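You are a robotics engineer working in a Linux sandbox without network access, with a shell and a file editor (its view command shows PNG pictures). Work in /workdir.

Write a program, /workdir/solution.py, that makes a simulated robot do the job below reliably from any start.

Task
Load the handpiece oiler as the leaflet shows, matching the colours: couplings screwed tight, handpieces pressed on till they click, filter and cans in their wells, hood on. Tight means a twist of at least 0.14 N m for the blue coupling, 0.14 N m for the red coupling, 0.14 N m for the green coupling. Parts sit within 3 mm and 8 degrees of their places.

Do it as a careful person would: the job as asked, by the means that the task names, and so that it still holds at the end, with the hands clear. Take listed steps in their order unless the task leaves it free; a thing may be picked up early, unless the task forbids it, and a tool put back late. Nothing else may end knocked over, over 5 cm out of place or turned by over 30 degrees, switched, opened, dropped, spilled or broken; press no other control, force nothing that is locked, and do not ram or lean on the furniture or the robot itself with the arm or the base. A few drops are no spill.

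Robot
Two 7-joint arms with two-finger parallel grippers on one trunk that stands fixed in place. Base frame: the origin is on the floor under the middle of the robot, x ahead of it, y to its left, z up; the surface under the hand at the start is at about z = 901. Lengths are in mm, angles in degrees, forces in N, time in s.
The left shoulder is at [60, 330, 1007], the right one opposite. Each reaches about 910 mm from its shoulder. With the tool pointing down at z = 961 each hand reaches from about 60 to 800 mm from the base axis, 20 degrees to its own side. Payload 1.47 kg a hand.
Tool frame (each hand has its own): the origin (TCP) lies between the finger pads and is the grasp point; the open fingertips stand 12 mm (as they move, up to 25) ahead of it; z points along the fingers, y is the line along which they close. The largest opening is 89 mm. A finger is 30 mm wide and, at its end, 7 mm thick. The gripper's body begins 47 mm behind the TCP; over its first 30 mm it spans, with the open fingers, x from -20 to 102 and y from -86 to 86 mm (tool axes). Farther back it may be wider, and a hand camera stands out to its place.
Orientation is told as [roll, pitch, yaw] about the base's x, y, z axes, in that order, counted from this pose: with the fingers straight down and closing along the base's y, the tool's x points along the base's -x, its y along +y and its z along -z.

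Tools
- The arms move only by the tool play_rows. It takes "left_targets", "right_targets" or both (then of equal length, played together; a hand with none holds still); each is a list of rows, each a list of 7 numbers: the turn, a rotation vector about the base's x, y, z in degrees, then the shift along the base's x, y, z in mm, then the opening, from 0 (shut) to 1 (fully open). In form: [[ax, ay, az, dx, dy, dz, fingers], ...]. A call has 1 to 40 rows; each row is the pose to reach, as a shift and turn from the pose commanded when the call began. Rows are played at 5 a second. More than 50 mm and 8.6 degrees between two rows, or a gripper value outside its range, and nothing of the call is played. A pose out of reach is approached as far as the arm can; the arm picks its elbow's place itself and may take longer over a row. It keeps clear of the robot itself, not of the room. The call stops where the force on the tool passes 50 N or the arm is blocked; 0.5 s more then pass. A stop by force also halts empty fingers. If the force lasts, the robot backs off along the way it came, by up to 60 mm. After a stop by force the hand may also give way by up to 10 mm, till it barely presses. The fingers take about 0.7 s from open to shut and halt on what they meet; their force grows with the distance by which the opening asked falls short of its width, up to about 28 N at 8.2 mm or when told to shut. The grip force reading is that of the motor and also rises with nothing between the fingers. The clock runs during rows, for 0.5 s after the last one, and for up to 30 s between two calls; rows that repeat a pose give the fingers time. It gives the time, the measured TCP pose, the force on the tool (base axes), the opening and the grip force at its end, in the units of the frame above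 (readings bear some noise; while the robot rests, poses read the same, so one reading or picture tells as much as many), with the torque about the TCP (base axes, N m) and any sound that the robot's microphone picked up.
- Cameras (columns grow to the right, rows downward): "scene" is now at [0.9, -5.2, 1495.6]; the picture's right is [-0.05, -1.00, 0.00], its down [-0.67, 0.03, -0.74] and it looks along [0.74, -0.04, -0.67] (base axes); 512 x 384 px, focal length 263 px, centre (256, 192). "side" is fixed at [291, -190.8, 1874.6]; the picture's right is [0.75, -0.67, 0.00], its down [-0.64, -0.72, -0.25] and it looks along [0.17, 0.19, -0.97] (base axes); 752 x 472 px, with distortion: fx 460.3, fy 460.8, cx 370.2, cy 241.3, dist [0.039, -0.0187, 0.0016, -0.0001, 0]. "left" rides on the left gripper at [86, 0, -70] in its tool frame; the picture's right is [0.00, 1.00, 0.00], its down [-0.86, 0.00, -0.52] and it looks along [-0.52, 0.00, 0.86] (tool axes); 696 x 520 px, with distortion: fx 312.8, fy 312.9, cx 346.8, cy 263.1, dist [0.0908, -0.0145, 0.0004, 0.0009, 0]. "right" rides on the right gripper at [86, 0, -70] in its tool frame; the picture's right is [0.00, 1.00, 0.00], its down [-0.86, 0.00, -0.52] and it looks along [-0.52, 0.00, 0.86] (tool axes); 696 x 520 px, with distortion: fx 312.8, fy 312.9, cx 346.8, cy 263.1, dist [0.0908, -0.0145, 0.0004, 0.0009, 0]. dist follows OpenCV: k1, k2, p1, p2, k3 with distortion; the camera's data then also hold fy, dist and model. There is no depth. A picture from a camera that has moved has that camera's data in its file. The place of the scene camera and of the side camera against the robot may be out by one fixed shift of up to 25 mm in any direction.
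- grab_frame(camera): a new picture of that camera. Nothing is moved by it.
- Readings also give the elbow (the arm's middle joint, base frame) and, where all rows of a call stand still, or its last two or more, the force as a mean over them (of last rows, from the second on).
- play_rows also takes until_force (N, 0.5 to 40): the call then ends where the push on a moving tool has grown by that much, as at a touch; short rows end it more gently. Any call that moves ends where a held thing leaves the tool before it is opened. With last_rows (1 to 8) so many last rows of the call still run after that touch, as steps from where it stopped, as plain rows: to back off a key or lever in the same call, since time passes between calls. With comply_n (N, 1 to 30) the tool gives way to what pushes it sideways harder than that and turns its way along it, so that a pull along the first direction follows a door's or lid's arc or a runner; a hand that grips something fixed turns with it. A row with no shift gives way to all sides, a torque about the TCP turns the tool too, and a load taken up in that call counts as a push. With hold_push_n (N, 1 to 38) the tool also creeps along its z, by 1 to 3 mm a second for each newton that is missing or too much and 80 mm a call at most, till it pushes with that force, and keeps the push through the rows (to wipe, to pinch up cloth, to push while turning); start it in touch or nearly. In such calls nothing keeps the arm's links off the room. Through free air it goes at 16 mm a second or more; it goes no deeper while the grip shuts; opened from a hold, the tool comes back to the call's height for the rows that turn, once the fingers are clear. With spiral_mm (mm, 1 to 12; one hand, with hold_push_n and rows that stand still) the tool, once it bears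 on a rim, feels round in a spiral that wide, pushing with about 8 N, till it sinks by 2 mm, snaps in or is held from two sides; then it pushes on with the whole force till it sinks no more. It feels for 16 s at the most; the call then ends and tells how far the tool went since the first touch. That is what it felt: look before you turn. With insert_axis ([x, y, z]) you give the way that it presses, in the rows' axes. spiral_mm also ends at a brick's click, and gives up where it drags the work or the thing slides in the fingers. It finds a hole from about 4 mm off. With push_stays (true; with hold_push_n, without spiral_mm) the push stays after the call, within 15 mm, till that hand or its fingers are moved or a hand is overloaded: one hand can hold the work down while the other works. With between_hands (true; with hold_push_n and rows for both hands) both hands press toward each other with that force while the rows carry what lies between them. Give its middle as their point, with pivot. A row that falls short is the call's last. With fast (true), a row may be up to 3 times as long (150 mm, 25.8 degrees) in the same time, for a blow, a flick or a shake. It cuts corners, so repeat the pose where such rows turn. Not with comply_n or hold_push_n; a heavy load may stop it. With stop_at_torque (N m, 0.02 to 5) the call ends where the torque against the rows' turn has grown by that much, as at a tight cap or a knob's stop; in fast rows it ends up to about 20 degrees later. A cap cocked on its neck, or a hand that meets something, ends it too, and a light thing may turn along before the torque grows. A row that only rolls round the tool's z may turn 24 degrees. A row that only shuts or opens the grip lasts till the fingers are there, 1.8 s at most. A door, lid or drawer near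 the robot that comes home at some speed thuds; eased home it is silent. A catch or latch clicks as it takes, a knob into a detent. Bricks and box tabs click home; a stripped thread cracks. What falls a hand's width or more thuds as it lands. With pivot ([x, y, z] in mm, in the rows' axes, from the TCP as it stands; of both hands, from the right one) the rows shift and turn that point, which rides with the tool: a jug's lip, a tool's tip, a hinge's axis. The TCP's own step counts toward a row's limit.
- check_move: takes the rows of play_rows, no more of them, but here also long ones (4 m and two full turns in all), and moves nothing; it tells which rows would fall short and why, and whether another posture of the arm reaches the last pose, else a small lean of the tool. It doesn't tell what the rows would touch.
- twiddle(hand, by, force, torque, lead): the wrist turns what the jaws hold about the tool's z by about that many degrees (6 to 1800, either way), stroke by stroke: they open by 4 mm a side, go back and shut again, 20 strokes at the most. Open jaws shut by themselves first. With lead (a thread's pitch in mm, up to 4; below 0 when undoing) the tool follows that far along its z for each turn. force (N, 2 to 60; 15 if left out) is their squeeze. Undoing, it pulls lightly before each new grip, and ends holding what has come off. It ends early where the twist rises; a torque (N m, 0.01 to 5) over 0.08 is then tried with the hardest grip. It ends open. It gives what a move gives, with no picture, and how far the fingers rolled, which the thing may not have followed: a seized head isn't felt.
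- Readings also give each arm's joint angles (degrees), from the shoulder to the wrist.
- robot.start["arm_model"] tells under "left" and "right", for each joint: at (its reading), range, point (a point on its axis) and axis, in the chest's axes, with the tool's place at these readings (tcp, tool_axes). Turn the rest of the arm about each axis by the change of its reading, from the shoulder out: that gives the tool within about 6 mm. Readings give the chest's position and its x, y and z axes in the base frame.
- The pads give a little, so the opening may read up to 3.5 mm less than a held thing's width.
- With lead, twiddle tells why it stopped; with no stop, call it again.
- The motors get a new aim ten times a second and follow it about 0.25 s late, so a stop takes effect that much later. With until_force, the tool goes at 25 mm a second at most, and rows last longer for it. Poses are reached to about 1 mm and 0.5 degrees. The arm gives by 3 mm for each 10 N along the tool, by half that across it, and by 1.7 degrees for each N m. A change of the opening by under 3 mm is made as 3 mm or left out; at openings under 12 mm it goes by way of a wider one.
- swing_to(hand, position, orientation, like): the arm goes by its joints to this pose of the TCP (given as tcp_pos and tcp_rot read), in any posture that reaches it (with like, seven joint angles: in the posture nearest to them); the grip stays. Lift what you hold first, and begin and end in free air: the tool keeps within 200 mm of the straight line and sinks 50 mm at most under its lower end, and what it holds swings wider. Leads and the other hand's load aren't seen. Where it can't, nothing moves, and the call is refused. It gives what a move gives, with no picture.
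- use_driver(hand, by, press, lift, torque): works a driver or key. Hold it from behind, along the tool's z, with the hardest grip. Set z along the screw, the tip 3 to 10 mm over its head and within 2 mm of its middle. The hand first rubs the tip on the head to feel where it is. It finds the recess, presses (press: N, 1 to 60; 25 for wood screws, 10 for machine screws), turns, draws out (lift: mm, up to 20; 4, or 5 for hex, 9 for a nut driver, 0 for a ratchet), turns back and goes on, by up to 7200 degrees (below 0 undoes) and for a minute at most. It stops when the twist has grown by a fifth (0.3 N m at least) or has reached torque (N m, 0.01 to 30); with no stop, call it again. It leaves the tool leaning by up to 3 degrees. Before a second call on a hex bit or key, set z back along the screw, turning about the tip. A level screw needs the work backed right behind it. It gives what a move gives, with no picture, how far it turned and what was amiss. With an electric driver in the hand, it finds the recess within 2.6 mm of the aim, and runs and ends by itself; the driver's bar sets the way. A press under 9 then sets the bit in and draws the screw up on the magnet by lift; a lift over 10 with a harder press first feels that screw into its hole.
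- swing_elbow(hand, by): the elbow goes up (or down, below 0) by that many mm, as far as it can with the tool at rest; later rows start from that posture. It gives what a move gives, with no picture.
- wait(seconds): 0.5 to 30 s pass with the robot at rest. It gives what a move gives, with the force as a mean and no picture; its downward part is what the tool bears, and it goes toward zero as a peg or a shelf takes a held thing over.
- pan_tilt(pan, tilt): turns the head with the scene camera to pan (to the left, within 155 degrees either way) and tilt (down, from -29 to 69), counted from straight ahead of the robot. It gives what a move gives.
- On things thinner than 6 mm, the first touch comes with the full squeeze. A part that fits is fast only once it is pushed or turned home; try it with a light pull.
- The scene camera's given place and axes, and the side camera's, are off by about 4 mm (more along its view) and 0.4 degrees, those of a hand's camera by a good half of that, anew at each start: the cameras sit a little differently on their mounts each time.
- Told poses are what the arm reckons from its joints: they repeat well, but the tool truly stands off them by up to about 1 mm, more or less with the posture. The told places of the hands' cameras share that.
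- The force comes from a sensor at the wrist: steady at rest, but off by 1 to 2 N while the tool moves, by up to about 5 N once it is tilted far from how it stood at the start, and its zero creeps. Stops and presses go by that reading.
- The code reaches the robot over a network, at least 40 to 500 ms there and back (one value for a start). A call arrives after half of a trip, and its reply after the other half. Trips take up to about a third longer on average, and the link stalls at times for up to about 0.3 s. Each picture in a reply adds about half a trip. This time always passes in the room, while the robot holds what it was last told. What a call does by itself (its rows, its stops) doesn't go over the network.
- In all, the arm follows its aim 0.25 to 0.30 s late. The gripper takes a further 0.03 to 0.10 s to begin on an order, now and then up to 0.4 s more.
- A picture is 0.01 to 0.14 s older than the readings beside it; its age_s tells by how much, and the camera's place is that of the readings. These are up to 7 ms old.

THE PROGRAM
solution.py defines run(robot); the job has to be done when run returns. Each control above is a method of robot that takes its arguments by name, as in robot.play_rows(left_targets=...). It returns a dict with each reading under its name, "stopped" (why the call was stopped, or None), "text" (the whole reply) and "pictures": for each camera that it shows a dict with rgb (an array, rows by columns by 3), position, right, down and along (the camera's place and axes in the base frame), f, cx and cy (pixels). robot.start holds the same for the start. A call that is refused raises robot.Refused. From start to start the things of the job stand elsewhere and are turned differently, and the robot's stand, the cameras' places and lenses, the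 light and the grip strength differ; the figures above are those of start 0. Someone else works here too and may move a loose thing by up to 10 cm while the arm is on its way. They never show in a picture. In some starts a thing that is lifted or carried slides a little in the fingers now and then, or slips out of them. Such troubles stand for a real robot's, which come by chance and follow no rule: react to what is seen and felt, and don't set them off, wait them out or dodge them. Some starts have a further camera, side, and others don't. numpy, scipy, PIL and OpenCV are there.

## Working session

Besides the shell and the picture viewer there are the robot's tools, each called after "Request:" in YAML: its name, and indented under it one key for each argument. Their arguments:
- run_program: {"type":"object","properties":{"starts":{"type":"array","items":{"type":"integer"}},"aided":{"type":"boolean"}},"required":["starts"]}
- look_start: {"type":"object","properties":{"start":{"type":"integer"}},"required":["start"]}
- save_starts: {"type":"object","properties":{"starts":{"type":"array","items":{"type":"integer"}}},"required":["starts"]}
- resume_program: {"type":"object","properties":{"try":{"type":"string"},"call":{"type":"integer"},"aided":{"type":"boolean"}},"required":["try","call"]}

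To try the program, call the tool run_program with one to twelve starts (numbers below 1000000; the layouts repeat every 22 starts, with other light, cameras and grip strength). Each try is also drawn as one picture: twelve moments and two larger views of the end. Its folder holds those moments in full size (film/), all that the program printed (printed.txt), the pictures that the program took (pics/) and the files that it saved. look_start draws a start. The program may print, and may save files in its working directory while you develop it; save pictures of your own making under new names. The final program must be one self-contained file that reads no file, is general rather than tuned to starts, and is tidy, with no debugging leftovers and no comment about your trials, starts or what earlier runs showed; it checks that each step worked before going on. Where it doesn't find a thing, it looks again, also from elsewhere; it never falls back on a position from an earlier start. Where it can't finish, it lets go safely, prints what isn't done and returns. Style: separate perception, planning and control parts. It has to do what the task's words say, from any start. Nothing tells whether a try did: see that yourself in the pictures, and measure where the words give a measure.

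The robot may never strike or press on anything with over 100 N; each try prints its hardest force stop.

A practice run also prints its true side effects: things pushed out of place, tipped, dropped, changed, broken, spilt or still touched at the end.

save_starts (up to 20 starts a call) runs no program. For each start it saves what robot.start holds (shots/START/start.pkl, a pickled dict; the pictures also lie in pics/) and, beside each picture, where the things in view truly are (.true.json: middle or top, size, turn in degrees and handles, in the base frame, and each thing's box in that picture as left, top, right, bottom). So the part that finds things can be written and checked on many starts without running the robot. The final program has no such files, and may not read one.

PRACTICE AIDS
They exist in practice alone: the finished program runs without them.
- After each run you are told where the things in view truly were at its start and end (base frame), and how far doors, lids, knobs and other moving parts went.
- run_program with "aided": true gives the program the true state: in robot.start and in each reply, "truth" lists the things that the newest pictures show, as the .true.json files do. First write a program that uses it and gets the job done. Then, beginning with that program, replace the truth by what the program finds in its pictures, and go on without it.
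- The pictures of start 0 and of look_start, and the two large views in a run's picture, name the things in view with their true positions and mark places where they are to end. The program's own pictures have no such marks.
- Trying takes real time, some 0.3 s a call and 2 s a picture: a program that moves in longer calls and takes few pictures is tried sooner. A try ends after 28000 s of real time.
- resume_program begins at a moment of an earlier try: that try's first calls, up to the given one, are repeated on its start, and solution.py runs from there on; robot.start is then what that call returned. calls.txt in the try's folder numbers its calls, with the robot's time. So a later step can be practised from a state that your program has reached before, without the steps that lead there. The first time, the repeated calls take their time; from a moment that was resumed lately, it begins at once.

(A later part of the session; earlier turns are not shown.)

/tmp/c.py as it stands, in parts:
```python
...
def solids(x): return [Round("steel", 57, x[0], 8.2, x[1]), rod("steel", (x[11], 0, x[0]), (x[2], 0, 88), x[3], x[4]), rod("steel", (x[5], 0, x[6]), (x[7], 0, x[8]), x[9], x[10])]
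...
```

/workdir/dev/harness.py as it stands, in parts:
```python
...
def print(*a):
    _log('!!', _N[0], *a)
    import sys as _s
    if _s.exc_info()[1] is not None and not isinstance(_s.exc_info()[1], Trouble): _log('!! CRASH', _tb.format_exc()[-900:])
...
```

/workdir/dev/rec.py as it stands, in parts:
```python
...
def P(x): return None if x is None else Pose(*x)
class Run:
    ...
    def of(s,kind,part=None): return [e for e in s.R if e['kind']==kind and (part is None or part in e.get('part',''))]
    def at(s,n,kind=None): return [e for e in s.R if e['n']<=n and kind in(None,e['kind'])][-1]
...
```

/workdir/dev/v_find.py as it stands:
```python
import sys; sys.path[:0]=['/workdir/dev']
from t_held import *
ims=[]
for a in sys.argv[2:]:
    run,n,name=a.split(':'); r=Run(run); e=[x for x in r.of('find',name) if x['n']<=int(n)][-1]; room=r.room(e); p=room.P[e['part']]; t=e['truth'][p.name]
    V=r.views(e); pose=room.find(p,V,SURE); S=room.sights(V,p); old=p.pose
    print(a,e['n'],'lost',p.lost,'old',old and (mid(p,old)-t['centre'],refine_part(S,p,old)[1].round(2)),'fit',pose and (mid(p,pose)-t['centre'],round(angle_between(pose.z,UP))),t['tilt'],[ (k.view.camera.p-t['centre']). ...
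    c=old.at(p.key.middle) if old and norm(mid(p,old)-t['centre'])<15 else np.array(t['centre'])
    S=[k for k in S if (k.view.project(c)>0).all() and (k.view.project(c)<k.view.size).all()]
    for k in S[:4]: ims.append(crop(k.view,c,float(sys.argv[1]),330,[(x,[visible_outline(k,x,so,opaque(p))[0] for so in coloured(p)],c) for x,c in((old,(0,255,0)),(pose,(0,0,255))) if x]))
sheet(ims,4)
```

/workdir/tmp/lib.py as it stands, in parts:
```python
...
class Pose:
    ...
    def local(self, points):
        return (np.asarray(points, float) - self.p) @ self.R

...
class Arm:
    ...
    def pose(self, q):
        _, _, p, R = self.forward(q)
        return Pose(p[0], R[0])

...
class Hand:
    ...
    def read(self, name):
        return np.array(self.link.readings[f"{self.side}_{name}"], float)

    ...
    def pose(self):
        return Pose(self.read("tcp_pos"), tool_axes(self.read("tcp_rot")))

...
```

View /workdir/runs/022_start320/film.png

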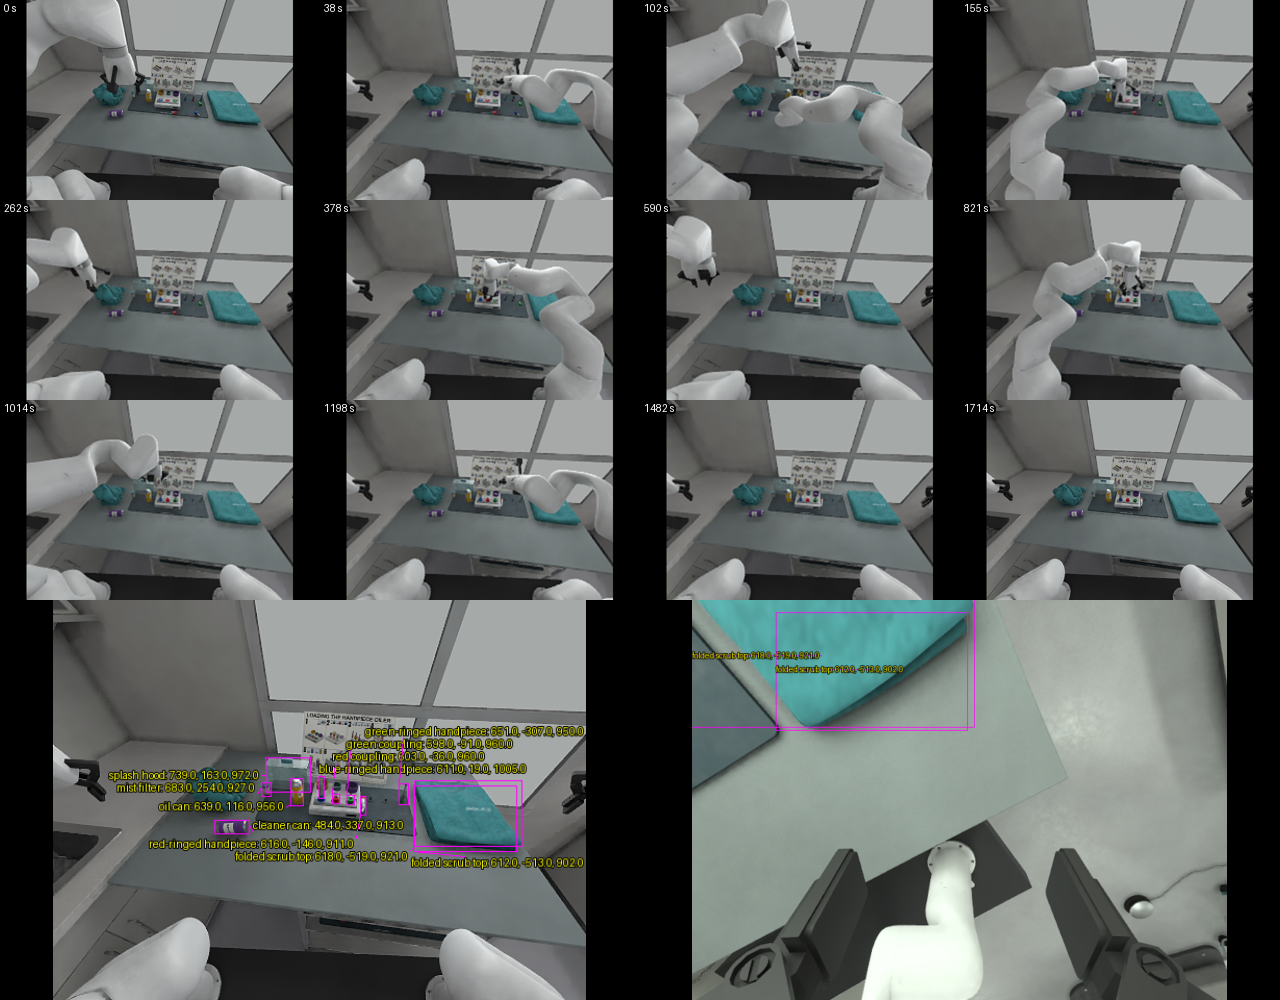

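```bash
cd /workdir; cat dev/rec.py; cat dev/t_next.py; python3 dev/v_find.py 160 022_start320:502:"red handpiece" 2>&1 | tail -5
```

```text
import sys,pickle,glob,json,os
sys.path[:0]=['/workdir/tmp']
import lib
from lib import *
np.set_printoptions(precision=1,suppress=True,linewidth=190)
def P(x): return None if x is None else Pose(*x)
class Run:
    def __init__(s,name):
        s.dir=name if name.startswith('/') else sorted(glob.glob(f'/workdir/runs/{name}'))[-1]; s.R=[]
        with open(s.dir+'/rec.pkl','rb') as f:
            while True:
                try: s.R.append(pickle.load(f))
                except EOFError: break
        s.start=int(s.dir.split('start')[1])
        d=pickle.load(open('/workdir/shots/0/start.pkl','rb')); r=s.R[0]['readings']
        model=s.R[0].get('model') or d['arm_model']
        s.arms={h:Arm(model[h],Pose(r['chest position'],np.array(r['chest axes']).T)) for h in('left','right')}
        s.files=sorted(f for f in glob.glob(s.dir+'/pics/*.png') if not os.path.basename(f).startswith('000'))
        s.files.sort(key=lambda f:int(os.path.basename(f).split('_')[0]))
        pics=s.of('pic'); s.pic={e['n']:(e,f) for e,f in zip(pics,s.files[-len(pics):])} if len(s.files)>=len(pics) else {e['n']:(e,f) for e,f in zip(pics,s.files)}
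    def of(s,kind,part=None): return [e for e in s.R if e['kind']==kind and (part is None or part in e.get('part',''))]
    def at(s,n,kind=None): return [e for e in s.R if e['n']<=n and kind in(None,e['kind'])][-1]
    def view(s,n,cam=None):
        e,f=s.pic[n]; p=json.load(open(f[:-4]+'.json')); p['rgb']=cv2.imread(f)[:,:,::-1].copy()
        v=View(p); h=s.R[-1]['hands'][e['cam']]; v.raw=p['rgb']; v.n=n; v.tool=v.told@P(h['told']).inv(); v.side=e['cam']
        v.ride_on(v.tool,P(h['mount']),e['readings'][e['cam']+'_finger_gap'])
        if cam is not None: v.camera=P(cam)
        return v
    def views(s,e,raw=False): return [s.view(n,None if raw else c) for n,c in e['views']]
    def room(s,e):
        r=Room.__new__(Room); r.scale=e['scale']
        r.oiler=Thing('oiler',[x.scaled(r.scale) for x in OILER_MARKS+OILER_BODY],P(e['oiler']),margin=0)
        F=[Thing(n,[getattr(lib,x[0])(*x[1:]) for x in S],P(p),m) for n,p,m,S in e['fixed']]
        r.table,r.board=F[:2]; r.fixed=F[:2]+[r.oiler]+F[2:]; r.parts=make_parts(r.scale)
        r.mistaken=[]
        for p in r.parts: x=e['parts'][p.name]; p.pose,p.done=P(x[0]),x[1]; p.lost=x[2] if len(x)>2 else p.pose is None
        r.P={p.name:p for p in r.parts}
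        return r
    def tool(s,e,h): return Pose(e['readings'][h+'_tcp_pos'],tool_axes(e['readings'][h+'_tcp_rot']))
    def q(s,e,h): return np.array(e['readings'][h+'_joint angles'])
    def armthing(s,e,h): return arm_as_thing(s.arms[h],s.q(e,h),s.tool(e,h),e['readings'][h+'_finger_gap'])
def crop(v,centre,mm,px=360,draw=(),gain=1.0):
    """draw: (pose, solids, bgr)"""
    c=v.project(centre); r=mm*v.focal[0]/v.camera.local(centre)[2]; k=px/(2*r)
    up=unit(v.project(centre+UP*5)-c) if angle_between(v.camera.p-centre,UP)>20 else np.array([0,-1.])
    A=k*np.array([[-up[1],up[0]],[-up[0],-up[1]]]); M=np.column_stack([A,px/2-A@c])
    im=cv2.warpAffine(np.clip(v.raw[:,:,::-1]*gain,0,255).astype(np.uint8),M,(px,px),flags=cv2.INTER_CUBIC)
    for pose,solids,col in draw:
        for so in solids:
            pts=outline(v,pose,so,2.5)[0] if not isinstance(so,np.ndarray) else so
            for q in v.project(pose.at(pts))@A.T+M[:,2]: cv2.circle(im,tuple(np.round(q*8).astype(int)),6,col,-1,cv2.LINE_AA,3)
    cv2.putText(im,str(v.n),(3,14),0,.5,(0,0,255),1); return im
def sheet(ims,cols,f='/workdir/tmp/m.png'):
    ims=list(ims)
    while len(ims)%cols: ims.append(np.zeros_like(ims[0]))
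    cv2.imwrite(f,np.vstack([np.hstack(ims[i:i+cols]) for i in range(0,len(ims),cols)]))
import sys,time; sys.path[:0]=['/workdir/dev']
from rec import *
def hs(h): return '%s lean %d cam %d open %d w %d'%(h.side[0],angle_between(h.pose.z,-UP),azimuth(h.pose.x),h.opening,h.width)
def setup(nm,k=0,fresh=True):
    r=Run(nm); e=r.of('plan')[k]; room=r.room(e)
    if fresh:
        V=[r.view(n) for n in sorted(r.pic)[:8]]
        room.fixed=[t for t in room.fixed if t.name not in('leaflet','cloth')]+find_surroundings(V,room.board)
    return r,e,room,room.P[e['part']],Planner(room,r.arms,Variety())
if __name__=='__main__':
  for nm in sys.argv[1:]:
    r,e,room,p,Pl=setup(nm)
    L=[t for t in room.fixed if t.name=='leaflet'][0]
    print(nm,p.name,L.pose.local(p.centre),L.solids[0].low)
    for k in range(7):
        t0=time.time(); m=Pl.next_move(p)
        if not m: print('  NONE'); break
        m.part.pose=m.leave.pose@m.take.pose.inv()@m.part.pose
        print('  ',m.part.name,hs(m.take),'->',hs(m.leave),m.to_seat,m.part.pose.p,'%.1fs'%(time.time()-t0))
        if m.to_seat: break
022_start320:502:red handpiece 502 lost False old (array([-0.2,  1.7,  5.9]), np.float64(0.91)) fit (array([-0.9,  0.9, -1.2]), 90) 95 [array([-38., -79., 208.]), array([  83., -145.,  148.]), array([ 22., -98., 194.]), array([-133.,  -73.,  192.])]
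```

```bash
cd /workdir; cat src/b_shapes.py src/r_control.py
```

```text
# ======================================================================================
# The shapes of the things (at scale 1; the scale is measured on the oiler) and of the hand
# ======================================================================================

@dataclass(frozen=True, eq=False)
class Round:
    """A cylinder or cone about the z axis of a frame."""
    colour: str
    low: float
    high: float
    radius: float
    top_radius: float = 0.0
    frame: Pose = Pose()

    def scaled(self, s):
        return type(self)(self.colour, s * self.low, s * self.high, s * self.radius, s * self.top_radius,
                          Pose(s * self.frame.p, self.frame.R))

    @property
    def middle(self):
        return self.frame.at((self.low + self.high) / 2 * UP)

    @property
    def bounds(self):
        r = max(self.radius, self.top_radius)
        return (-r, -r, self.low), (r, r, self.high)

    def radius_at(self, z):
        return np.interp(z, [self.low, self.high], [self.radius, self.top_radius]) if self.top_radius else self.radius

    def ring(self, z, count):
        a = np.linspace(0, 2 * np.pi, count, endpoint=False)
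        r = self.radius_at(z)
        return self.frame.at(np.column_stack([r * np.cos(a), r * np.sin(a), np.full(count, z)]))

    def corners(self, count=48):
        return np.vstack([self.ring(self.low, count), self.ring(self.high, count)])

    def skin(self, spacing=12.0):
        """Points all over the surface."""
        levels = np.linspace(self.low, self.high, int((self.high - self.low) / spacing) + 2)
        return np.vstack([self.ring(z, 12) for z in levels])

    def distance(self, points):
        p = self.frame.local(points)
        out = np.hypot(p[..., 0], p[..., 1]) - self.radius_at(p[..., 2])
        over = np.abs(p[..., 2] - (self.high + self.low) / 2) - (self.high - self.low) / 2
        return np.hypot(np.maximum(out, 0), np.maximum(over, 0)) + np.minimum(np.maximum(out, over), 0)


class Band(Round):
    """A cylinder about a thing's own axis whose ends are covered, so that only its side shows its colour."""


def rod(colour, start, end, radius, end_radius=0.0):
    along = np.subtract(end, start)
    return Round(colour, 0, norm(along), radius, end_radius, Pose(start, axes_along(along)))


@dataclass(frozen=True, eq=False)
class Box:
    colour: str
    low: tuple
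    high: tuple
    frame = Pose()

    def scaled(self, s):
        return Box(self.colour, tuple(s * v for v in self.low), tuple(s * v for v in self.high))

    @property
    def middle(self):
        return np.add(self.low, self.high) / 2

    @property
    def bounds(self):
        return self.low, self.high

    def corners(self, _count=None):
        return np.array(list(itertools.product(*zip(self.low, self.high))), float)

    def skin(self, spacing=12.0):
        """Points all over the surface."""
        lines = [np.linspace(a, b, int((b - a) / spacing) + 2) for a, b in zip(self.low, self.high)]
        points = np.array(list(itertools.product(*lines)))
        return points[self.distance(points) > -1e-6]

    def distance(self, points):
        x, y, z = np.moveaxis(np.abs(points - self.middle) - np.subtract(self.high, self.low) / 2, -1, 0)
        outside = np.sqrt(np.maximum(x, 0) ** 2 + np.maximum(y, 0) ** 2 + np.maximum(z, 0) ** 2)
        return outside + np.minimum(np.maximum(np.maximum(x, y), z), 0)


@dataclass(eq=False)
class Thing:
    """A rigid thing made of convex solids."""
    name: str
    solids: list
    pose: Pose = None
    margin: float = 1.5  # how much farther than usual the robot keeps off it

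    def distance(self, points):
        local = self.pose.local(points)
        return np.min([s.distance(local) for s in self.solids], 0)


@dataclass(eq=False)
class Part(Thing):
    """A thing to be loaded. Its frame has the origin in the middle of its foot and z upward."""
    kind: str = ""
    seat: Pose = None           # where it belongs, in the oiler's frame
    entry: float = 0.0          # how high over the seat its foot meets the stud, spigot or rim that guides it
    rest: float = 0.0           # how high over the seat it stays until it is screwed or pressed home
    width: float = 0.0          # between the fingers
    shank: tuple = ()           # the stretch of its axis that the fingers may hold
    finger_heights: tuple = ()  # heights over its foot down to which the fingers may reach
    lost: bool = True           # not seen at its pose, which then only tells where it last was
    fastened: bool = False      # screwed or pressed home since it was last taken
    done: bool = False          # seen to sit right after that

    @property
    def key(self):
        """The solid by whose colour the part is known."""
        return self.solids[0]

    @property
    def colour(self):
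        return self.key.colour

    @property
    def marks(self):
        return [s for s in self.solids if s.colour == self.colour]

    @property
    def height(self):
        return max(s.corners(8)[:, 2].max() for s in self.solids)

    @property
    def centre(self):
        return self.pose.at(np.mean([s.middle for s in self.marks], 0))


# The oiler's frame: origin under its middle on the board, x toward the wells, y to the left.
STUD_X, WELL_X, DECK_Z, PLATE_Z = -38.0, 52.0, 38.0, 45.1
STUD_Y = {"blue": 58.0, "red": 0.0, "green": -58.0}
WELL_Y = {"yellow": 64.0, "teal": 0.0, "purple": -64.0}
STUD_HEIGHT, COLLAR_HEIGHT, CAN_WELL_DEPTH, FILTER_WELL_DEPTH = 10.0, 16.0, 24.2, 17.3
BOARD_THICKNESS, PEG_BASE, LEAFLET_LEAN, LEAFLET_WIDTH = 7.7, 4.0, 20.0, 400.0
STUDS = {colour: Pose([STUD_X, y, PLATE_Z]) for colour, y in STUD_Y.items()}
WELLS = {colour: Pose([WELL_X, y, DECK_Z]) for colour, y in WELL_Y.items()}
OILER_MARKS = ([Round(colour, -0.01, 0, 17.85, 0, stud) for colour, stud in STUDS.items()]
               + [Round(colour, 0, CAN_WELL_DEPTH, 26.7, 0, WELLS[colour]) for colour in ("yellow", "purple")]
               + [Round("teal", 0, FILTER_WELL_DEPTH, 19.3, 0, WELLS["teal"])])
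OILER_BODY = ([Box("white", (-88, -102, 0), (88, 102, DECK_Z)), Box("steel", (-65, -87, DECK_Z), (-11, 87, PLATE_Z))]
              + [Round("steel", 0, STUD_HEIGHT, 4, 0, stud) for stud in STUDS.values()])
CROWN = np.array([3.5, 0.0, 96.0])  # the highest point of a handpiece's head


def make_parts(scale):
    """The loose parts in the leaflet's order."""
    def part(name, kind, seat, solids, entry, rest, width, shank, finger_heights):
        return Part(name, [s.scaled(scale) for s in solids], kind=kind, seat=Pose(scale * seat.p), entry=scale * entry,
                    rest=rest, width=scale * width, shank=scale * np.array(shank),
                    finger_heights=scale * np.array(finger_heights))

    def coupling(colour):
        solids = [Round(colour, 0, COLLAR_HEIGHT, 12.8), Round("steel", COLLAR_HEIGHT, 35, 4.8)]
        return part(f"{colour} coupling", "coupling", STUDS[colour], solids, entry=STUD_HEIGHT, rest=3.5,
                    width=25.8, shank=(0, COLLAR_HEIGHT), finger_heights=(-6.5, -1.5, 2.2, 10))

    def handpiece(colour):
        solids = [Band(colour, 4, 15, 10), Round("steel", 0, 4, 10), Round("steel", 15, 38, 10),
                  Round("steel", 38, 57, 10, 8.2), Round("steel", 57, 67, 8.2, 6.6),
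                  rod("steel", (0, 0, 67), (7, 0, 88), 5.7, 4.1), rod("steel", (1.7, 0, 93), (15, 0, 89), 4.1, 3.7)]
        return part(f"{colour} handpiece", "handpiece", STUDS[colour].shifted(COLLAR_HEIGHT * UP), solids, entry=19,
                    rest=1.7, width=20, shank=(0, 44), finger_heights=(12, 20, 27, 33))

    def can(name, colour):
        solids = [Band(colour, 4, 42.5, 22.6), Band(colour, 78, 95, 22.6), Round("white", 42.5, 78, 22.6),
                  Round("steel", 0, 4, 22.4), Round("steel", 95, 104, 22.4, 20.3), Round("steel", 104, 110, 20.3, 12),
                  Round("steel", 110, 115, 12)]
        return part(name, "can", WELLS[colour], solids, entry=CAN_WELL_DEPTH, rest=0, width=44.8, shank=(0, 95),
                    finger_heights=(38, 52, 66, 78))

    mist_filter = part("mist filter", "filter", WELLS["teal"],
                       [Round("teal", 44, 55.6, 14.9), Round("cream", 6, 44, 14.4), Round("black", 0, 6, 15)],
                       entry=FILTER_WELL_DEPTH, rest=0, width=30, shank=(0, 56), finger_heights=(14, 24, 33, 42))
    hood = part("splash hood", "hood", Pose([STUD_X, 0, DECK_Z]),
                [Box("teal", (-7, -23.2, 130.5), (7, 23.2, 148.3)), Box("smoky", (-30, -90, 0), (30, 90, 131))],
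                entry=PLATE_Z - DECK_Z, rest=0, width=47, shank=(131, 149), finger_heights=(133.5,))
    return ([coupling(c) for c in STUDS] + [handpiece(c) for c in STUDS]
            + [mist_filter, can("cleaner can", "purple"), can("oil can", "yellow"), hood])


WIDEST_GAP, PAD_HALF_WIDTH, PAD_LENGTH = 88.8, 14.6, 37.0
PALM = [Box("white", (-27, -51, -85), (27, 51, -47)), Box("white", (-38, -50, -150), (38, 50, -85)),
        Box("black", (-54, -17, -118), (-30, 17, -80)), rod("black", (101, 0, -91), (85, 0, -68), 16),
        rod("black", (36, 0, -123), (86, 0, -91), 8), Round("white", -178, -150, 54), Round("white", -285, -178, 40)]


def fingertip(gap):
    """How far the fingertips stand ahead of the TCP: they swing on links of 55 mm."""
    return np.sqrt(55.0 ** 2 - (gap / 2 - 8.94) ** 2) - 30.04


def finger_boxes(gap):
    """The two pads, the bars that back them, and then their knuckles and links, in the tool frame."""
    y, z = gap / 2, fingertip(gap)
    one_side = [((-15, y, z - 39), (15, y + 7.5, z)), ((-11, y + 6, z - 39), (11, y + 12.5, z - 10)),
                ((-12, y - 4, z - 54), (12, y + 19, z - 39)), ((-12, y - 12, z - 70), (12, y + 34, z - 51)),
                ((-8, y + 10, z - 95), (8, min(y + 50, 86), z - 63))]
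    return [box for a, b in one_side
            for box in (Box("black", a, b), Box("black", (a[0], -b[1], a[2]), (b[0], -a[1], b[2])))]


# ======================================================================================
# Control
# ======================================================================================

class Trouble(Exception):
    """A step didn't work out."""


class Refusal(Trouble):
    """The robot refused a call and didn't move."""


class NoWay(Trouble):
    """No free way to a pose was found, and nothing was moved."""


class Link:
    """The robot's controls and the latest readings that they gave."""

    def __init__(self, robot):
        self.robot, self.readings = robot, robot.start
        self.clicked = False  # since a part was last taken

    def call(self, control, **arguments):
        try:
            self.readings = getattr(self.robot, control)(**arguments)
        except self.robot.Refused as refusal:
            raise Refusal(f"{control} was refused: {refusal}") from refusal
        self.clicked |= any(sound in str(self.readings.get("heard")) for sound in ("snap", "click"))
        return self.readings

    def picture(self, camera):
        return self.robot.grab_frame(camera=camera)["pictures"][camera]


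class Hand:
    """One arm with its gripper, its camera and what it holds."""

    def __init__(self, link, side):
        start = link.readings
        self.link, self.side = link, side
        self.outward = 1 if side == "left" else -1
        self.arm = Arm(start["arm_model"][side], Pose(start["chest position"], np.transpose(start["chest axes"])))
        self.home = Pose([300, 520 * self.outward, 1200], tool_down(35 * self.outward, 10))
        self.aim, self.opening = self.pose, self.gap  # what was last commanded
        self.mount, self.told_mount = NOMINAL_MOUNT, None
        self.load = self.load_in_tool = None

    def read(self, name):
        return np.array(self.link.readings[f"{self.side}_{name}"], float)

    @property
    def pose(self):
        return Pose(self.read("tcp_pos"), tool_axes(self.read("tcp_rot")))

    @property
    def joints(self):
        return self.read("joint angles")

    @property
    def gap(self):
        return float(self.read("finger_gap"))

    @property
    def force(self):
        return self.read("force")

    def as_thing(self):
        return arm_as_thing(self.arm, self.joints, self.pose, self.gap)

    def clouds(self):
        return hand_clouds(round(self.gap)) + (part_clouds(self.load, self.load_in_tool) if self.load else [])

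    def _call(self, control, **arguments):
        reply = self.link.call(control, **arguments)
        self.aim = self.pose
        if self.load:
            part = self.load
            part.pose = self.pose @ self.load_in_tool
            if self.gap < 3:
                self.load, part.pose, part.lost = None, None, True
                raise Trouble(f"the {part.name} slipped out of the fingers")
        return reply

    def _play(self, poses, **options):
        rows = [[*turn_of(pose.R @ self.aim.R.T), *(pose.p - self.aim.p), min(self.opening / WIDEST_GAP, 1)]
                for pose in poses]
        return self._call("play_rows", **{f"{self.side}_targets": np.array(rows).tolist()}, **options)

    def move(self, goal, step=15.0, **options):
        """Goes straight to a pose by so many mm a row; False if the move was stopped on the way."""
        start = self.aim
        way = goal.p - start.p
        count = int(np.clip(np.ceil(max(norm(way) / step, start.angle_to(goal) / 4)), 1, 40))
        stopped = self._play([start.towards(goal, (k + 1) / count) for k in range(count)], **options)["stopped"]
        share = np.clip((self.pose.p - start.p) @ way / (way @ way + 1e-9), 0, 1)
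        reached = start.towards(goal, share) if stopped else goal
        if norm(reached.p - self.pose.p) < 4:
            self.aim = reached
        return not stopped and self.aim is goal

    def draw_back(self, height, **options):
        """Goes up and backward to a height."""
        back = UP - self.aim.z
        self.move(self.aim.shifted(back * max(height - self.aim.p[2], 0) / back[2]), **options)

    def swing(self, goal, joints, splits=2):
        """Goes to a pose by the joints; where the robot refuses that, in halves, and at last by rows along that way."""
        start = self.joints
        try:
            reply = self._call("swing_to", hand=self.side, position=goal.p.tolist(),
                               orientation=tool_angles(goal.R).tolist(), like=np.asarray(joints).tolist())
        except Refusal:
            if splits:
                self.swing(self.arm.pose((start + joints) / 2), (start + joints) / 2, splits - 1)
                return self.swing(goal, joints, splits - 1)
            way = np.linspace(start, joints, min(int(np.abs(joints - start).sum() / 3) + 3, 40))
            reply = self._play([self.arm.pose(q) for q in way[1:-1]] + [goal])
        if norm(self.pose.p - goal.p) > 5:
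            self._call("wait", seconds=1.0)  # the arm may still be settling
        if not reply["stopped"] and 5 < norm(self.pose.p - goal.p) < 20:
            reply = self._play([self.aim.towards(goal, 0.5), goal, goal])
        if reply["stopped"] or norm(self.pose.p - goal.p) > 5:
            raise Trouble(f"the {self.side} arm fell short of its goal ({reply['stopped']})")
        self.aim = goal

    def set_opening(self, opening):
        if abs(opening - self.opening) > 1:
            aim, self.opening = self.aim, opening
            self._play([aim, aim])
            self.aim = aim

    def grip(self, part, width):
        self.set_opening(0)
        if not -6 < self.gap - width < 4:
            raise Trouble(f"the fingers shut to {self.gap:.0f} mm, not to the {width:.0f} mm of the {part.name}")
        self.link.clicked = part.fastened = False
        self.load, self.load_in_tool = part, self.pose.inv() @ part.pose
        self.load_in_tool.p[1] -= self.pose.local(part.pose.at(part.height / 2 * UP))[1]

    def let_go(self, opening):
        self.load = None
        self.set_opening(opening)

    def nudge(self, shift):
        """Shifts the hand from what was last commanded, also against a force."""
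        self._play([self.aim.shifted(shift)] * 2)

    def ease_off(self, free_force):
        """Rises until the hand feels little more than it did in free air."""
        for _ in range(4):
            push = (self.force - free_force)[2]
            if push > 2.5:
                self.nudge(0.6 * push * UP)

    def press(self, most):
        """Presses down harder and harder until something clicks, keeping the fingertips from pushing sideways."""
        tips, free_force = fingertip(0) * UP, self.force
        start = self.pose.at(tips)
        for _ in range(25):
            push, drift = self.force - free_force, self.pose.at(tips) - start
            if self.link.clicked or push[2] > most or norm(drift) > 7:
                break
            self.nudge(level(push / 8 - drift) - 2.5 * UP)
        self.ease_off(free_force)

    def feel_for_hole(self, radius, force, free_force):
        """Presses the load down and rubs it round in a spiral; True if it sank in, else it returns to the middle."""
        middle = self.pose.p
        reply = self._play([self.aim] * 2, hold_push_n=force, spiral_mm=radius, insert_axis=[0, 0, -1])
        if "sank" in (reply["stopped"] or ""):
            return True
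        self.ease_off(free_force)
        self.nudge(level(middle - self.pose.p))
        return False

    def roll(self, degrees):
        """Turns about the fingers' own direction."""
        poses = [self.aim.turned(a * self.aim.z) for a in np.linspace(0, degrees, int(abs(degrees) / 20) + 2)[1:]]
        if not self._play(poses)["stopped"]:
            self.aim = poses[-1]

    def screw(self, by, torque):
        """Turns what lies between the fingers clockwise, stroke by stroke; True if the torque was reached."""
        reply = self._call("twiddle", hand=self.side, by=by, force=20, torque=torque, lead=1.5)
        self.opening = self.gap
        why = reply["stopped"] or ""
        if why and "torque asked" not in why:
            raise Trouble(f"the screwing stopped: {why}")
        return bool(why)

    def look(self):
        """A picture from the hand's camera, taken at rest."""
        self.link.call("wait", seconds=0.5)
        view = View(self.link.picture(self.side))
        self.told_mount = self.told_mount or self.pose.inv() @ view.told
        view.ride_on(view.told @ self.told_mount.inv(), self.mount, self.gap)
        return view

    def calibrate(self, views):
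        """Finds the camera's true mount from views with open fingers, and corrects them by it."""
        mount, misfit = find_mount(views)
        self.mount = mount if misfit < 0.6 else self.told_mount
        for view in views:
            view.ride_on(view.told @ self.told_mount.inv(), self.mount, self.gap)
```

View /workdir/tmp/m.png

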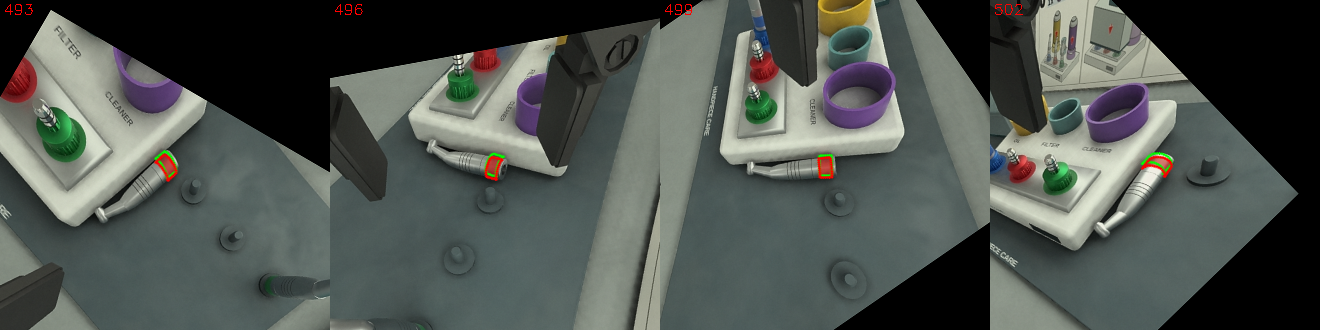

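```bash
cd /workdir; cat dev/t_mc.py; python3 - <<'E'
import sys; sys.path[:0]=['/workdir/dev']
from rec import *
r=Run('022_start320')
for e in r.of('plan')[-9:]:
    room=r.room(e); p=room.P[e['part']]
    print(e['n'],room.oiler.pose.local(p.pose.p),room.oiler.pose.local(p.pose.at([0,0,64])),room.oiler.pose.local(p.pose.at(p.solids[-1].middle)),room.oiler.solids[6].low, p.height)
E
```

```text
import os; os.environ['OMP_NUM_THREADS']='1'
import sys,time; sys.path[:0]=['/workdir/dev']
from t_next import *
from multiprocessing import Pool
N=['016_start22','015_start1','016_start2','016_start3','014_start4','016_start27','015_start6','014_start7','016_start30','015_start9','016_start10','016_start11','015_start12','014_start13','016_start14','016_start15','015_start16','016_start17','015_start18','016_start19','015_start20','016_start21']
def one(k):
    r,e,room,p,Pl=setup(N[k]); out=[]; P0={x:x.pose for x in room.parts}
    for j in range(int(sys.argv[1]),int(sys.argv[2])):
        g=np.random.default_rng(100*k+j)
        for x in room.parts: x.pose=P0[x]
        while True:
            l=[g.uniform(-70,180),g.uniform(-295,-230),0]; az=g.uniform(0,360); c=room.oiler.pose.at(l)
            if room.board.distance(c)>0: c[2]=room.table.pose.p[2]
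            R=axes_along(heading(az),UP); p.pose=Pose(c+p.key.radius*UP-R@p.key.middle,R)
            if min(t.distance(p.pose.at(np.vstack([s.skin(4) for s in p.solids]))).min()-(0 if t.name in('table','board') else 6) for t in room.things(p))>-.3: break
        o='%d/%d %s az %d:'%(k,j,np.round(l[:2]),az); t0=time.time(); n=0
        for n in range(6):
            m=Pl.next_move(p)
            if not m: o+=' NONE'; break
            arm=r.arms[m.take.side]; out_=1 if m.take.side=='left' else -1
            q0=arm.solve([400,200*out_,1170],tool_down(0,30))[0][0]
            if not route(arm,q0,m.take.back_joints,hand_clouds(round(m.take.opening)),room.things()): o+=' NOROUTE1'
            m.part.pose=m.leave.pose@m.take.pose.inv()@m.part.pose
            if not route(arm,m.take.lifted_joints,m.leave.lifted_joints,hand_clouds(round(m.take.width))+part_clouds(m.part,m.leave.pose.inv()@m.part.pose),room.things(m.part)): o+=' NOROUTE2'
            o+=' [%s%s]'%(m.part.name[0]+'h ' if m.part is not p else '',hs(m.take).replace('lean ','').replace('cam ','').replace('open ',''))
            if m.to_seat: break
        out.append((n>2 or 'NO' in o,o+' %.0fs'%(time.time()-t0)))
    return out
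if __name__=='__main__':
    with Pool(2) as pool:
        for out in pool.imap(one,[int(a) for a in sys.argv[3:]] or range(22)):
            for bad,o in out:
                if bad or len(sys.argv)>3: print(o,flush=True)
502 [  30.7 -110.8    9.7] [ -33.3 -111.6    9.7] [ -56.4 -104.     8.6] (np.float64(-84.15043926456977), np.float64(-97.5380091475695), np.float64(0.0)) 92.68623365397015
546 [  30.6 -110.3    9.6] [ -33.4 -111.1    9.6] [ -56.5 -103.4    8.6] (np.float64(-84.15043926456977), np.float64(-97.5380091475695), np.float64(0.0)) 92.68623365397015
590 [  30.5 -110.5    9.7] [ -33.5 -111.3    9.7] [ -56.6 -103.7    8.5] (np.float64(-84.15043926456977), np.float64(-97.5380091475695), np.float64(0.0)) 92.68623365397015
634 [  30.1 -109.8    9.8] [ -33.7 -115.     9.8] [ -57.1 -110.4   14.4] (np.float64(-84.15043926456977), np.float64(-97.5380091475695), np.float64(0.0)) 92.68623365397015
678 [  30.7 -110.6    9.6] [ -33.3 -111.4    9.6] [ -56.4 -103.8    8.5] (np.float64(-84.15043926456977), np.float64(-97.5380091475695), np.float64(0.0)) 92.68623365397015
722 [  30.2 -110.7    9.6] [ -33.8 -111.6    9.6] [ -56.9 -104.     8.8] (np.float64(-84.15043926456977), np.float64(-97.5380091475695), np.float64(0.0)) 92.68623365397015
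766 [  30.  -110.5    9.5] [ -34.  -111.3    9.5] [ -57.1 -103.7    8.4] (np.float64(-84.15043926456977), np.float64(-97.5380091475695), np.float64(0.0)) 92.68623365397015
811 [  30.3 -109.8    9.7] [ -33.5 -115.     9.7] [ -57.  -110.2   13.9] (np.float64(-84.15043926456977), np.float64(-97.5380091475695), np.float64(0.0)) 92.68623365397015
855 [  30.2 -109.8    9.4] [ -33.6 -115.     9.4] [ -57.1 -110.2   13.7] (np.float64(-84.15043926456977), np.float64(-97.5380091475695), np.float64(0.0)) 92.68623365397015
```

```bash
cd /workdir; python3 - <<'E'
import glob,re,os
tot=0
for d in sorted(glob.glob('runs/0[12]*')):
    f=d+'/log.txt'
    if not os.path.exists(f): continue
    tot+=1
    L=open(f).read().split('\n')
    for i,l in enumerate(L):
        m=re.match(r'!! (\d+) Trouble: the (.*) slipped',l)
        if m:
            prev=[x for x in L[max(0,i-6):i] if re.match(r'\s*\d+ ',x)][-2:]
            at=[re.search(r'at \[([^]]*)\]',x) for x in prev]
            nxt=[x for x in L[i:i+400] if ' find '+m.group(2) in x][:1]
            print(os.path.basename(d),m.group(1),m.group(2),[' '.join(str(int(float(v))) for v in a.group(1).replace(',',' ').split()) for a in at if a],'->',re.sub(r' +',' ',nxt[0].split('foot')[-1])[:40] if nxt else None)
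print(tot)
E
```

```text
016_start2 145 red coupling ['717 -211 929', '717 -211 969'] ->  [ 716.4 -233.5 911.6] tilt 90.0 az 48 y
017_start47 691 cleaner can ['333 -20 987', '422 -30 1108'] ->  [412.8 -34.1 931. ] tilt 90.0 az 133 ya
017_start53 128 red coupling ['503 3 939', '503 3 963'] ->  [490.6 3.4 918.7] tilt 90.0 az 17 yaw -
017_start56 819 splash hood ['693 227 1098', '692 226 1229'] ->  [697.5 224.7 897.8] tilt 0.0 az 0 yaw -
018_start76 49 blue coupling ['761 -133 937', '760 -133 980'] ->  [ 764.5 -150.7 916.6] tilt 90.0 az 101 
018_start76 904 splash hood ['661 293 1063', '660 294 1094'] ->  [660.6 293.5 903.9] tilt 0.0 az 0 yaw 9
020_start113 230 green coupling ['430 -40 943', '430 -40 968'] ->  [432.8 -61. 921.4] tilt 90.0 az 76 yaw 
020_start142 237 green coupling ['434 107 932', '434 107 972'] ->  [453.1 98.7 913.6] tilt 110.9 az -126 y
020_start142 287 green coupling ['441 84 927', '441 84 969'] ->  [457.4 100.6 908.7] tilt 90.0 az -130 y
020_start202 771 cleaner can ['651 148 1040', '634 136 1185'] ->  [650.3 151.1 903.6] tilt 0.0 az 0 yaw 0
020_start217 869 oil can ['601 27 1108', '601 27 1109'] ->  [600.6 -6. 935.9] tilt 90.0 az -42 yaw 
021_start308 48 blue coupling ['437 -23 978', '437 -23 978'] ->  [434.1 -57.8 911.3] tilt 90.0 az -95 ya
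021_start308 278 green coupling ['300 519 1199', '496 -94 1014'] ->  find green coupling None (0.9s)
021_start309 848 splash hood ['672 195 1052', '673 195 1098'] ->  [672.5 197.8 900.6] tilt 0.0 az 0 yaw 0
022_start320 456 red handpiece ['651 -245 999', '626 -109 1090'] ->  [ 661.6 -151.4 914. ] tilt 90.0 az 172 
022_start327 180 red coupling ['343 -2 938', '343 -2 964'] ->  [350.3 14.4 926.8] tilt 111.4 az -116 y
022_start328 785 splash hood ['678 272 1116', '578 282 1244'] ->  [681.3 272. 904.3] tilt 0.0 az 0 yaw 3.
022_start329 614 green handpiece ['702 -202 1002', '639 -49 1044'] ->  [662.1 -91.9 909.6] tilt 90.0 az 80 yaw
108
```

```bash
cd /workdir; cat src/f_room.py
```

```text
SURFACE_Z = 901.0  # roughly, as a first guess: the true height is measured on the oiler
SURE, PLAIN = 0.38, 0.6  # how well a part's model has to match the pictures: at the least, and to be beyond doubt


def seen_values(view, image, points):
    """A picture's values at points of the room; NaN where it doesn't show them."""
    pixels = view.project(points)
    return np.where(sample(view.open, pixels) > 0.99, sample(image, pixels), np.nan)


def middle_of(values):
    """Along the first axis: the median of the values that are not NaN, or 0."""
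    return np.ma.filled(np.ma.median(np.ma.masked_invalid(values), 0), 0.0)


def find_board(views, oiler):
    """The blue-grey board under the oiler, from where its tint ends on each side."""
    reds = [np.log(view.rgb[..., 0] + 5) - 0.9 * np.log(view.grey + 5) for view in views]

    def edge(outward, nearest, farthest, half_length):
        reach = np.arange(nearest, farthest, 0.5)
        grid = reach[:, None] * outward + np.linspace(-1, 1, 80)[:, None, None] * half_length * np.cross(UP, outward)
        rises = []
        for view, red in zip(views, reds):
            from_outside = oiler.local(view.camera.p) @ outward > reach
            points = oiler.at(grid - np.outer(from_outside, BOARD_THICKNESS * UP))
            rises.append(ndimage.gaussian_filter1d(seen_values(view, red, points), 2, order=1))
        return reach[middle_of(np.vstack(rises)).argmax()] + 1.5

    low = (-edge(-X, 105, 160, 220), -edge(-Y, 250, 330, 100), -BOARD_THICKNESS)
    high = (edge(X, 105, 140, 220), edge(Y, 250, 330, 100), 0)
    return Thing("board", [Box("clear", low, high)], oiler, margin=0)


def leaflet_end(views, foot, rough):
    """The leaflet's right end, a margin past the level lines of its print; the rough end may lie too far out."""
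    y, z = np.mgrid[rough - 30:rough + 150:2, 24:72:2]
    strip = foot.at(np.dstack([np.full(y.shape, 8), y, z]))
    light = np.log(middle_of([seen_values(view, view.grey, strip) for view in views]) + 5)
    steps = np.abs(light[:, 2:] - light[:, :-2])
    printed = ndimage.binary_dilation((steps > 0.07) & (steps < 1), np.ones((1, 2)))
    lined = ndimage.binary_opening(printed, np.ones((26, 1)))
    return max(y[lined.any(1), 0].min() - 24, rough) if lined.any() else rough


def find_surroundings(views, board):
    """Rough hulls of what stands round the board: the printed leaflet behind it and the heaps of teal cloth."""
    top = board.solids[0]
    x, y = np.mgrid[-400:300:6, -700:700:6]
    grid = np.dstack([x, y, np.full(x.shape, top.low[2])])

    def on_table(image_of):
        return middle_of([seen_values(view, image_of(view), board.pose.at(grid)) for view in views])

    def print_lines(view):
        strokes = cv2.morphologyEx(np.log(view.grey + 5), cv2.MORPH_BLACKHAT, np.ones((5, 5)))
        return cv2.dilate(strokes, np.ones((11, 11)))

    def patches(mask, least):
        labels, count = ndimage.label(ndimage.binary_opening(ndimage.binary_closing(mask, iterations=2), iterations=2))
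        return [cells for cells in (grid[labels == k + 1] for k in range(count)) if len(cells) >= least]

    things = []
    for cells in patches((on_table(lambda view: view.share("cloth")) > 0.5) & (top.distance(grid) > 8), 300):
        low, high = cells.min(0), cells.max(0)
        inset = np.minimum(45, (high - low) / 3)
        hulls = [Box("clear", low, high + 45 * UP), Box("clear", low + inset, high - inset + 120 * UP)]
        things.append(Thing("cloth", hulls, board.pose, margin=-5))
    for cells in patches((on_table(print_lines) > 0.09) & (x > top.high[0] + 12) & (np.abs(y) < top.high[1] + 20), 100):
        cells = cells[cells[:, 0] < np.percentile(cells[:, 0], 2) + 50]
        ys = np.unique(cells[:, 1])
        slope, front, _, _ = theilslopes([cells[cells[:, 1] == y, 0].min() for y in ys], ys)
        foot = board.pose @ Pose([front - 8, 0, top.low[2]], turn(-azimuth([1, slope]) * UP) @ turn(LEAFLET_LEAN * Y))
        right = leaflet_end(views, foot, ys[0]) - 4
        hull = Box("clear", (0, right, 0), (250, max(ys[-1], right + LEAFLET_WIDTH) + 4, 295))
        things.append(Thing("leaflet", [hull], foot))
    return things


class Room:
    """What is known of the workplace."""

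    def __init__(self, views, oiler_pose, scale):
        self.scale = scale
        self.oiler = Thing("oiler", [s.scaled(scale) for s in OILER_MARKS + OILER_BODY], oiler_pose, margin=0)
        self.board = find_board(views, oiler_pose)
        self.table = Thing("table", [Box("clear", (150, -2000, -500), (2000, 2000, 0))],
                           Pose((oiler_pose.p[2] - BOARD_THICKNESS) * UP), margin=0)
        trunk = Thing("trunk", [Box("clear", (-150, -130, 0), (100, 130, 1650))], Pose())
        self.fixed = [self.table, self.board, self.oiler, trunk] + find_surroundings(views, self.board)
        self.parts = make_parts(scale)
        self.mistaken = []  # parts with places where they seemed to be, but a closer look didn't show them

    def things(self, *without):
        return [t for t in self.fixed + self.parts if t.pose is not None and t not in without]

    def seat_of(self, part):
        return self.oiler.pose @ part.seat

    def at_seat(self, part):
        """Whether the part stands in or on what guides it to its seat."""
        return not part.lost and self.near_seat(part, 3)

    def near_seat(self, part, within=12):
        """Whether the part stood within so many mm of its seat when it was last seen."""
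        if part.pose is None:
            return False
        off, tilt = part.pose.p - self.seat_of(part).p, angle_between(part.pose.z, UP)
        return norm(level(off)) < within and abs(off[2]) < part.rest + within and tilt < within + 5

    def may_rest_at(self, part, points, surface_z):
        """Where to look for a part: near its known place, or, if it is lost, wherever there is room."""
        if not part.lost:
            return part.distance(points) < 25
        ruled_out = ([t.distance(points) < -8 for t in self.fixed if t.name in ("oiler", "leaflet")]
                     + [self.board.distance(points * [1, 1, 0] + (surface_z + 4) * UP) < -3]
                     + [np.linalg.norm(points - place, axis=1) < 25 for which, place in self.mistaken if which is part])
        return ~np.any(ruled_out, 0) & (points[:, 0] > 120) & (np.linalg.norm(points[:, :2], axis=1) < 1100)

    def twist_of(self, part):
        """By how much a part is turned from how it belongs; 0 for a round one."""
        period = {"handpiece": 360, "hood": 180}.get(part.kind)
        return wrap(azimuth(part.pose.x) - azimuth(self.oiler.pose.x), period) if period else 0.0

    def is_home(self, part):
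        return self.at_seat(part) and part.pose.p[2] - self.seat_of(part).p[2] < 2.5 and abs(self.twist_of(part)) < 8

    def hiding_places(self, views):
        """Places to look at that cover the table, first those of which these views show the least."""
        cells = self.board.pose.at([[x, y, 15] for x in range(-375, 226, 25) for y in range(-500, 501, 25)])
        cells = cells[np.min([t.distance(cells) for t in self.things()], 0) > 5]
        seen = sum(sight.sees(cells)[1] for sight in self.sights(views))
        doubt = 1 / ((0.2 + seen) * (30 + self.board.distance(cells))) ** 2
        apart = np.linalg.norm(cells - cells[:, None], axis=2)
        while doubt.any():
            best = ((apart < 70) @ doubt).argmax()
            doubt[apart[best] < 180] = 0
            yield cells[best]

    def sights(self, views, subject=None, also=()):
        """The views, each with how far it sees past the things other than the subject."""
        things = [t for t in self.things(subject) if not getattr(t, "lost", False)]
        return [Sight(view, things + list(also), getattr(subject, "colour", None)) for view in views]

    def move_oiler(self, pose):
        for part in self.parts:
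            if self.at_seat(part):
                part.pose = pose @ self.oiler.pose.inv() @ part.pose
        self.oiler.pose = pose

    def add_pegs(self):
        """The pegs on which the handpieces stand stay behind when those are taken."""
        peg = [Round("clear", -PEG_BASE, 0, 12).scaled(self.scale), Round("clear", 0, 18, 5).scaled(self.scale)]
        self.fixed += [Thing("peg", peg, Pose(part.pose.p), margin=0) for part in self.parts
                       if part.kind == "handpiece" and part.pose is not None and part.pose.z[2] > 0.9]

    def lost(self):
        return [part for part in self.parts if part.lost]

    def review(self, views):
        """Brings the parts' poses up to date as far as these views show them."""
        for part in self.loose():
            if part.kind != "hood":
                part.pose = self.find(part, views, PLAIN) or part.pose
        for _ in range(2):
            for part in self.moved(views):
                part.lost = True
            self.update(self.lost(), views)

    @contextmanager
    def searching(self):
        """Keeps the hands higher than a part that hasn't been found may stand."""
        self.fixed.append(replace(self.table, pose=self.table.pose.shifted(max(p.height for p in self.parts) * UP)))
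        try:
            yield
        finally:
            self.fixed.pop()

    def update(self, parts, views):
        """Looks for these parts: first for those that show plainly, which then can't be taken for others."""
        missing = sorted(parts, key=lambda part: -part.height)
        for least in (PLAIN, PLAIN, SURE)[len(missing) == 1:]:
            for part in list(missing):
                pose = self.find(part, views, least)
                if pose:
                    part.pose, part.lost = pose, False
                    missing.remove(part)
        for part in missing:
            part.lost = True

    def find(self, part, views, least):
        """Looks for a resting part in these views; gives its pose, or None if it doesn't show as surely as that."""
        if not views:
            return None
        sights, expected = self.sights(views, part), self.near_seat(part)
        if expected or (least < PLAIN and (part.lost or self.oiler.distance(part.centre) < 25)):
            seat = self.seat_of(part)
            seat = Pose(seat.p, turn_onto(part.pose.z, UP) @ part.pose.R) if expected else seat
            looks = [part, with_sheen(part)] if part.kind == "filter" else [part]
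            pose, sureness = max((find_seated(sights, look, seat) for look in looks), key=lambda fit: fit[1])
            if sureness > (0.7 if expected else 1.2) * least:
                return pose
        for ways, levels, needed in self._searches(part, least):
            pose, sureness = find_part(sights, part, ways, levels, partial(self.may_rest_at, part))
            if sureness > needed and (part.kind != "hood" or self._hood_can_be(sights, part, pose)):
                pose = self._settled(sights, part, pose)
                return spin_handpiece(sights, part, pose) if part.kind == "handpiece" else pose
        return None

    def _searches(self, part, least):
        """How and at what heights to look for a part, the likeliest first, each with how well it has to match."""
        ways, heights = resting_poses(part), (self._surfaces(part), self.table.pose.p[2] + np.array([25, 48, 68]))
        if part.kind != "hood":
            return [(ways, levels, least) for levels in heights]
        standing, lying = ([way for way in ways if (way.z[2] > 0.5) == upright] for upright in (True, False))
        last_resort = [(lying, levels, PLAIN) for levels in heights if least < PLAIN]
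        return [(standing, levels, least) for levels in heights] + last_resort

    def _hood_can_be(self, sights, hood, pose):
        """The hood is known by its knob alone. At a new place that has to show twice, with room for the body."""
        new = hood.lost or norm(pose.p - hood.pose.p) > 15
        body = pose.at(hood.solids[1].skin())
        return (sum(bool(shows([sight], replace(hood, pose=pose))) for sight in sights) >= 2 * new
                and min(t.distance(body).min() for t in self.fixed if t.name in ("oiler", "leaflet", "table")) > -15)

    def _surfaces(self, part):
        table, board = self.table.pose.p[2], self.board.pose.p[2]
        return [table, board] + [board + PEG_BASE * self.scale] * (part.kind == "handpiece")

    def loose(self):
        return [part for part in self.parts if not part.lost and not self.at_seat(part)]

    def moved(self, views):
        """The parts that these views show to have left their places."""
        return [part for part in self.parts if not part.lost and shows(self.sights(views, part), part) is False]

    def shift_of(self, part, views):
        """The small, level shift by which these views correct a part's pose; None if it has left its place."""
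        sights = self.sights(views, part)
        if shows(sights, part) is None:
            return np.zeros(3)
        pose, sureness = refine_part(sights, part, part.pose, (9, 4, 3), settled=True)
        shift = level(pose.at(part.key.middle) - part.pose.at(part.key.middle))
        return shift if sureness > SURE and norm(shift) < 6 and pose.angle_to(part.pose) < 12 else None

    def _settled(self, sights, part, pose):
        """Sets a fitted pose flat on the table or the board, if it nearly is so."""
        flat = min((UP, -UP, unit(level(pose.z))), key=lambda axis: angle_between(axis, pose.z))
        if angle_between(flat, pose.z) < 7:
            pose = pose.turned(turn_of(turn_onto(pose.z, flat)), pose.at(part.key.middle))
        surfaces = self._surfaces(part)[::2 if part.kind == "handpiece" and pose.z[2] > 0.9 else 1]
        drop = min((lowest_point(part, pose) - z for z in surfaces), key=abs)
        if abs(drop) < 2.5:
            pose = refine_part(sights, part, pose.shifted(-drop * UP), (4, 3), settled=True)[0]
        return pose
```

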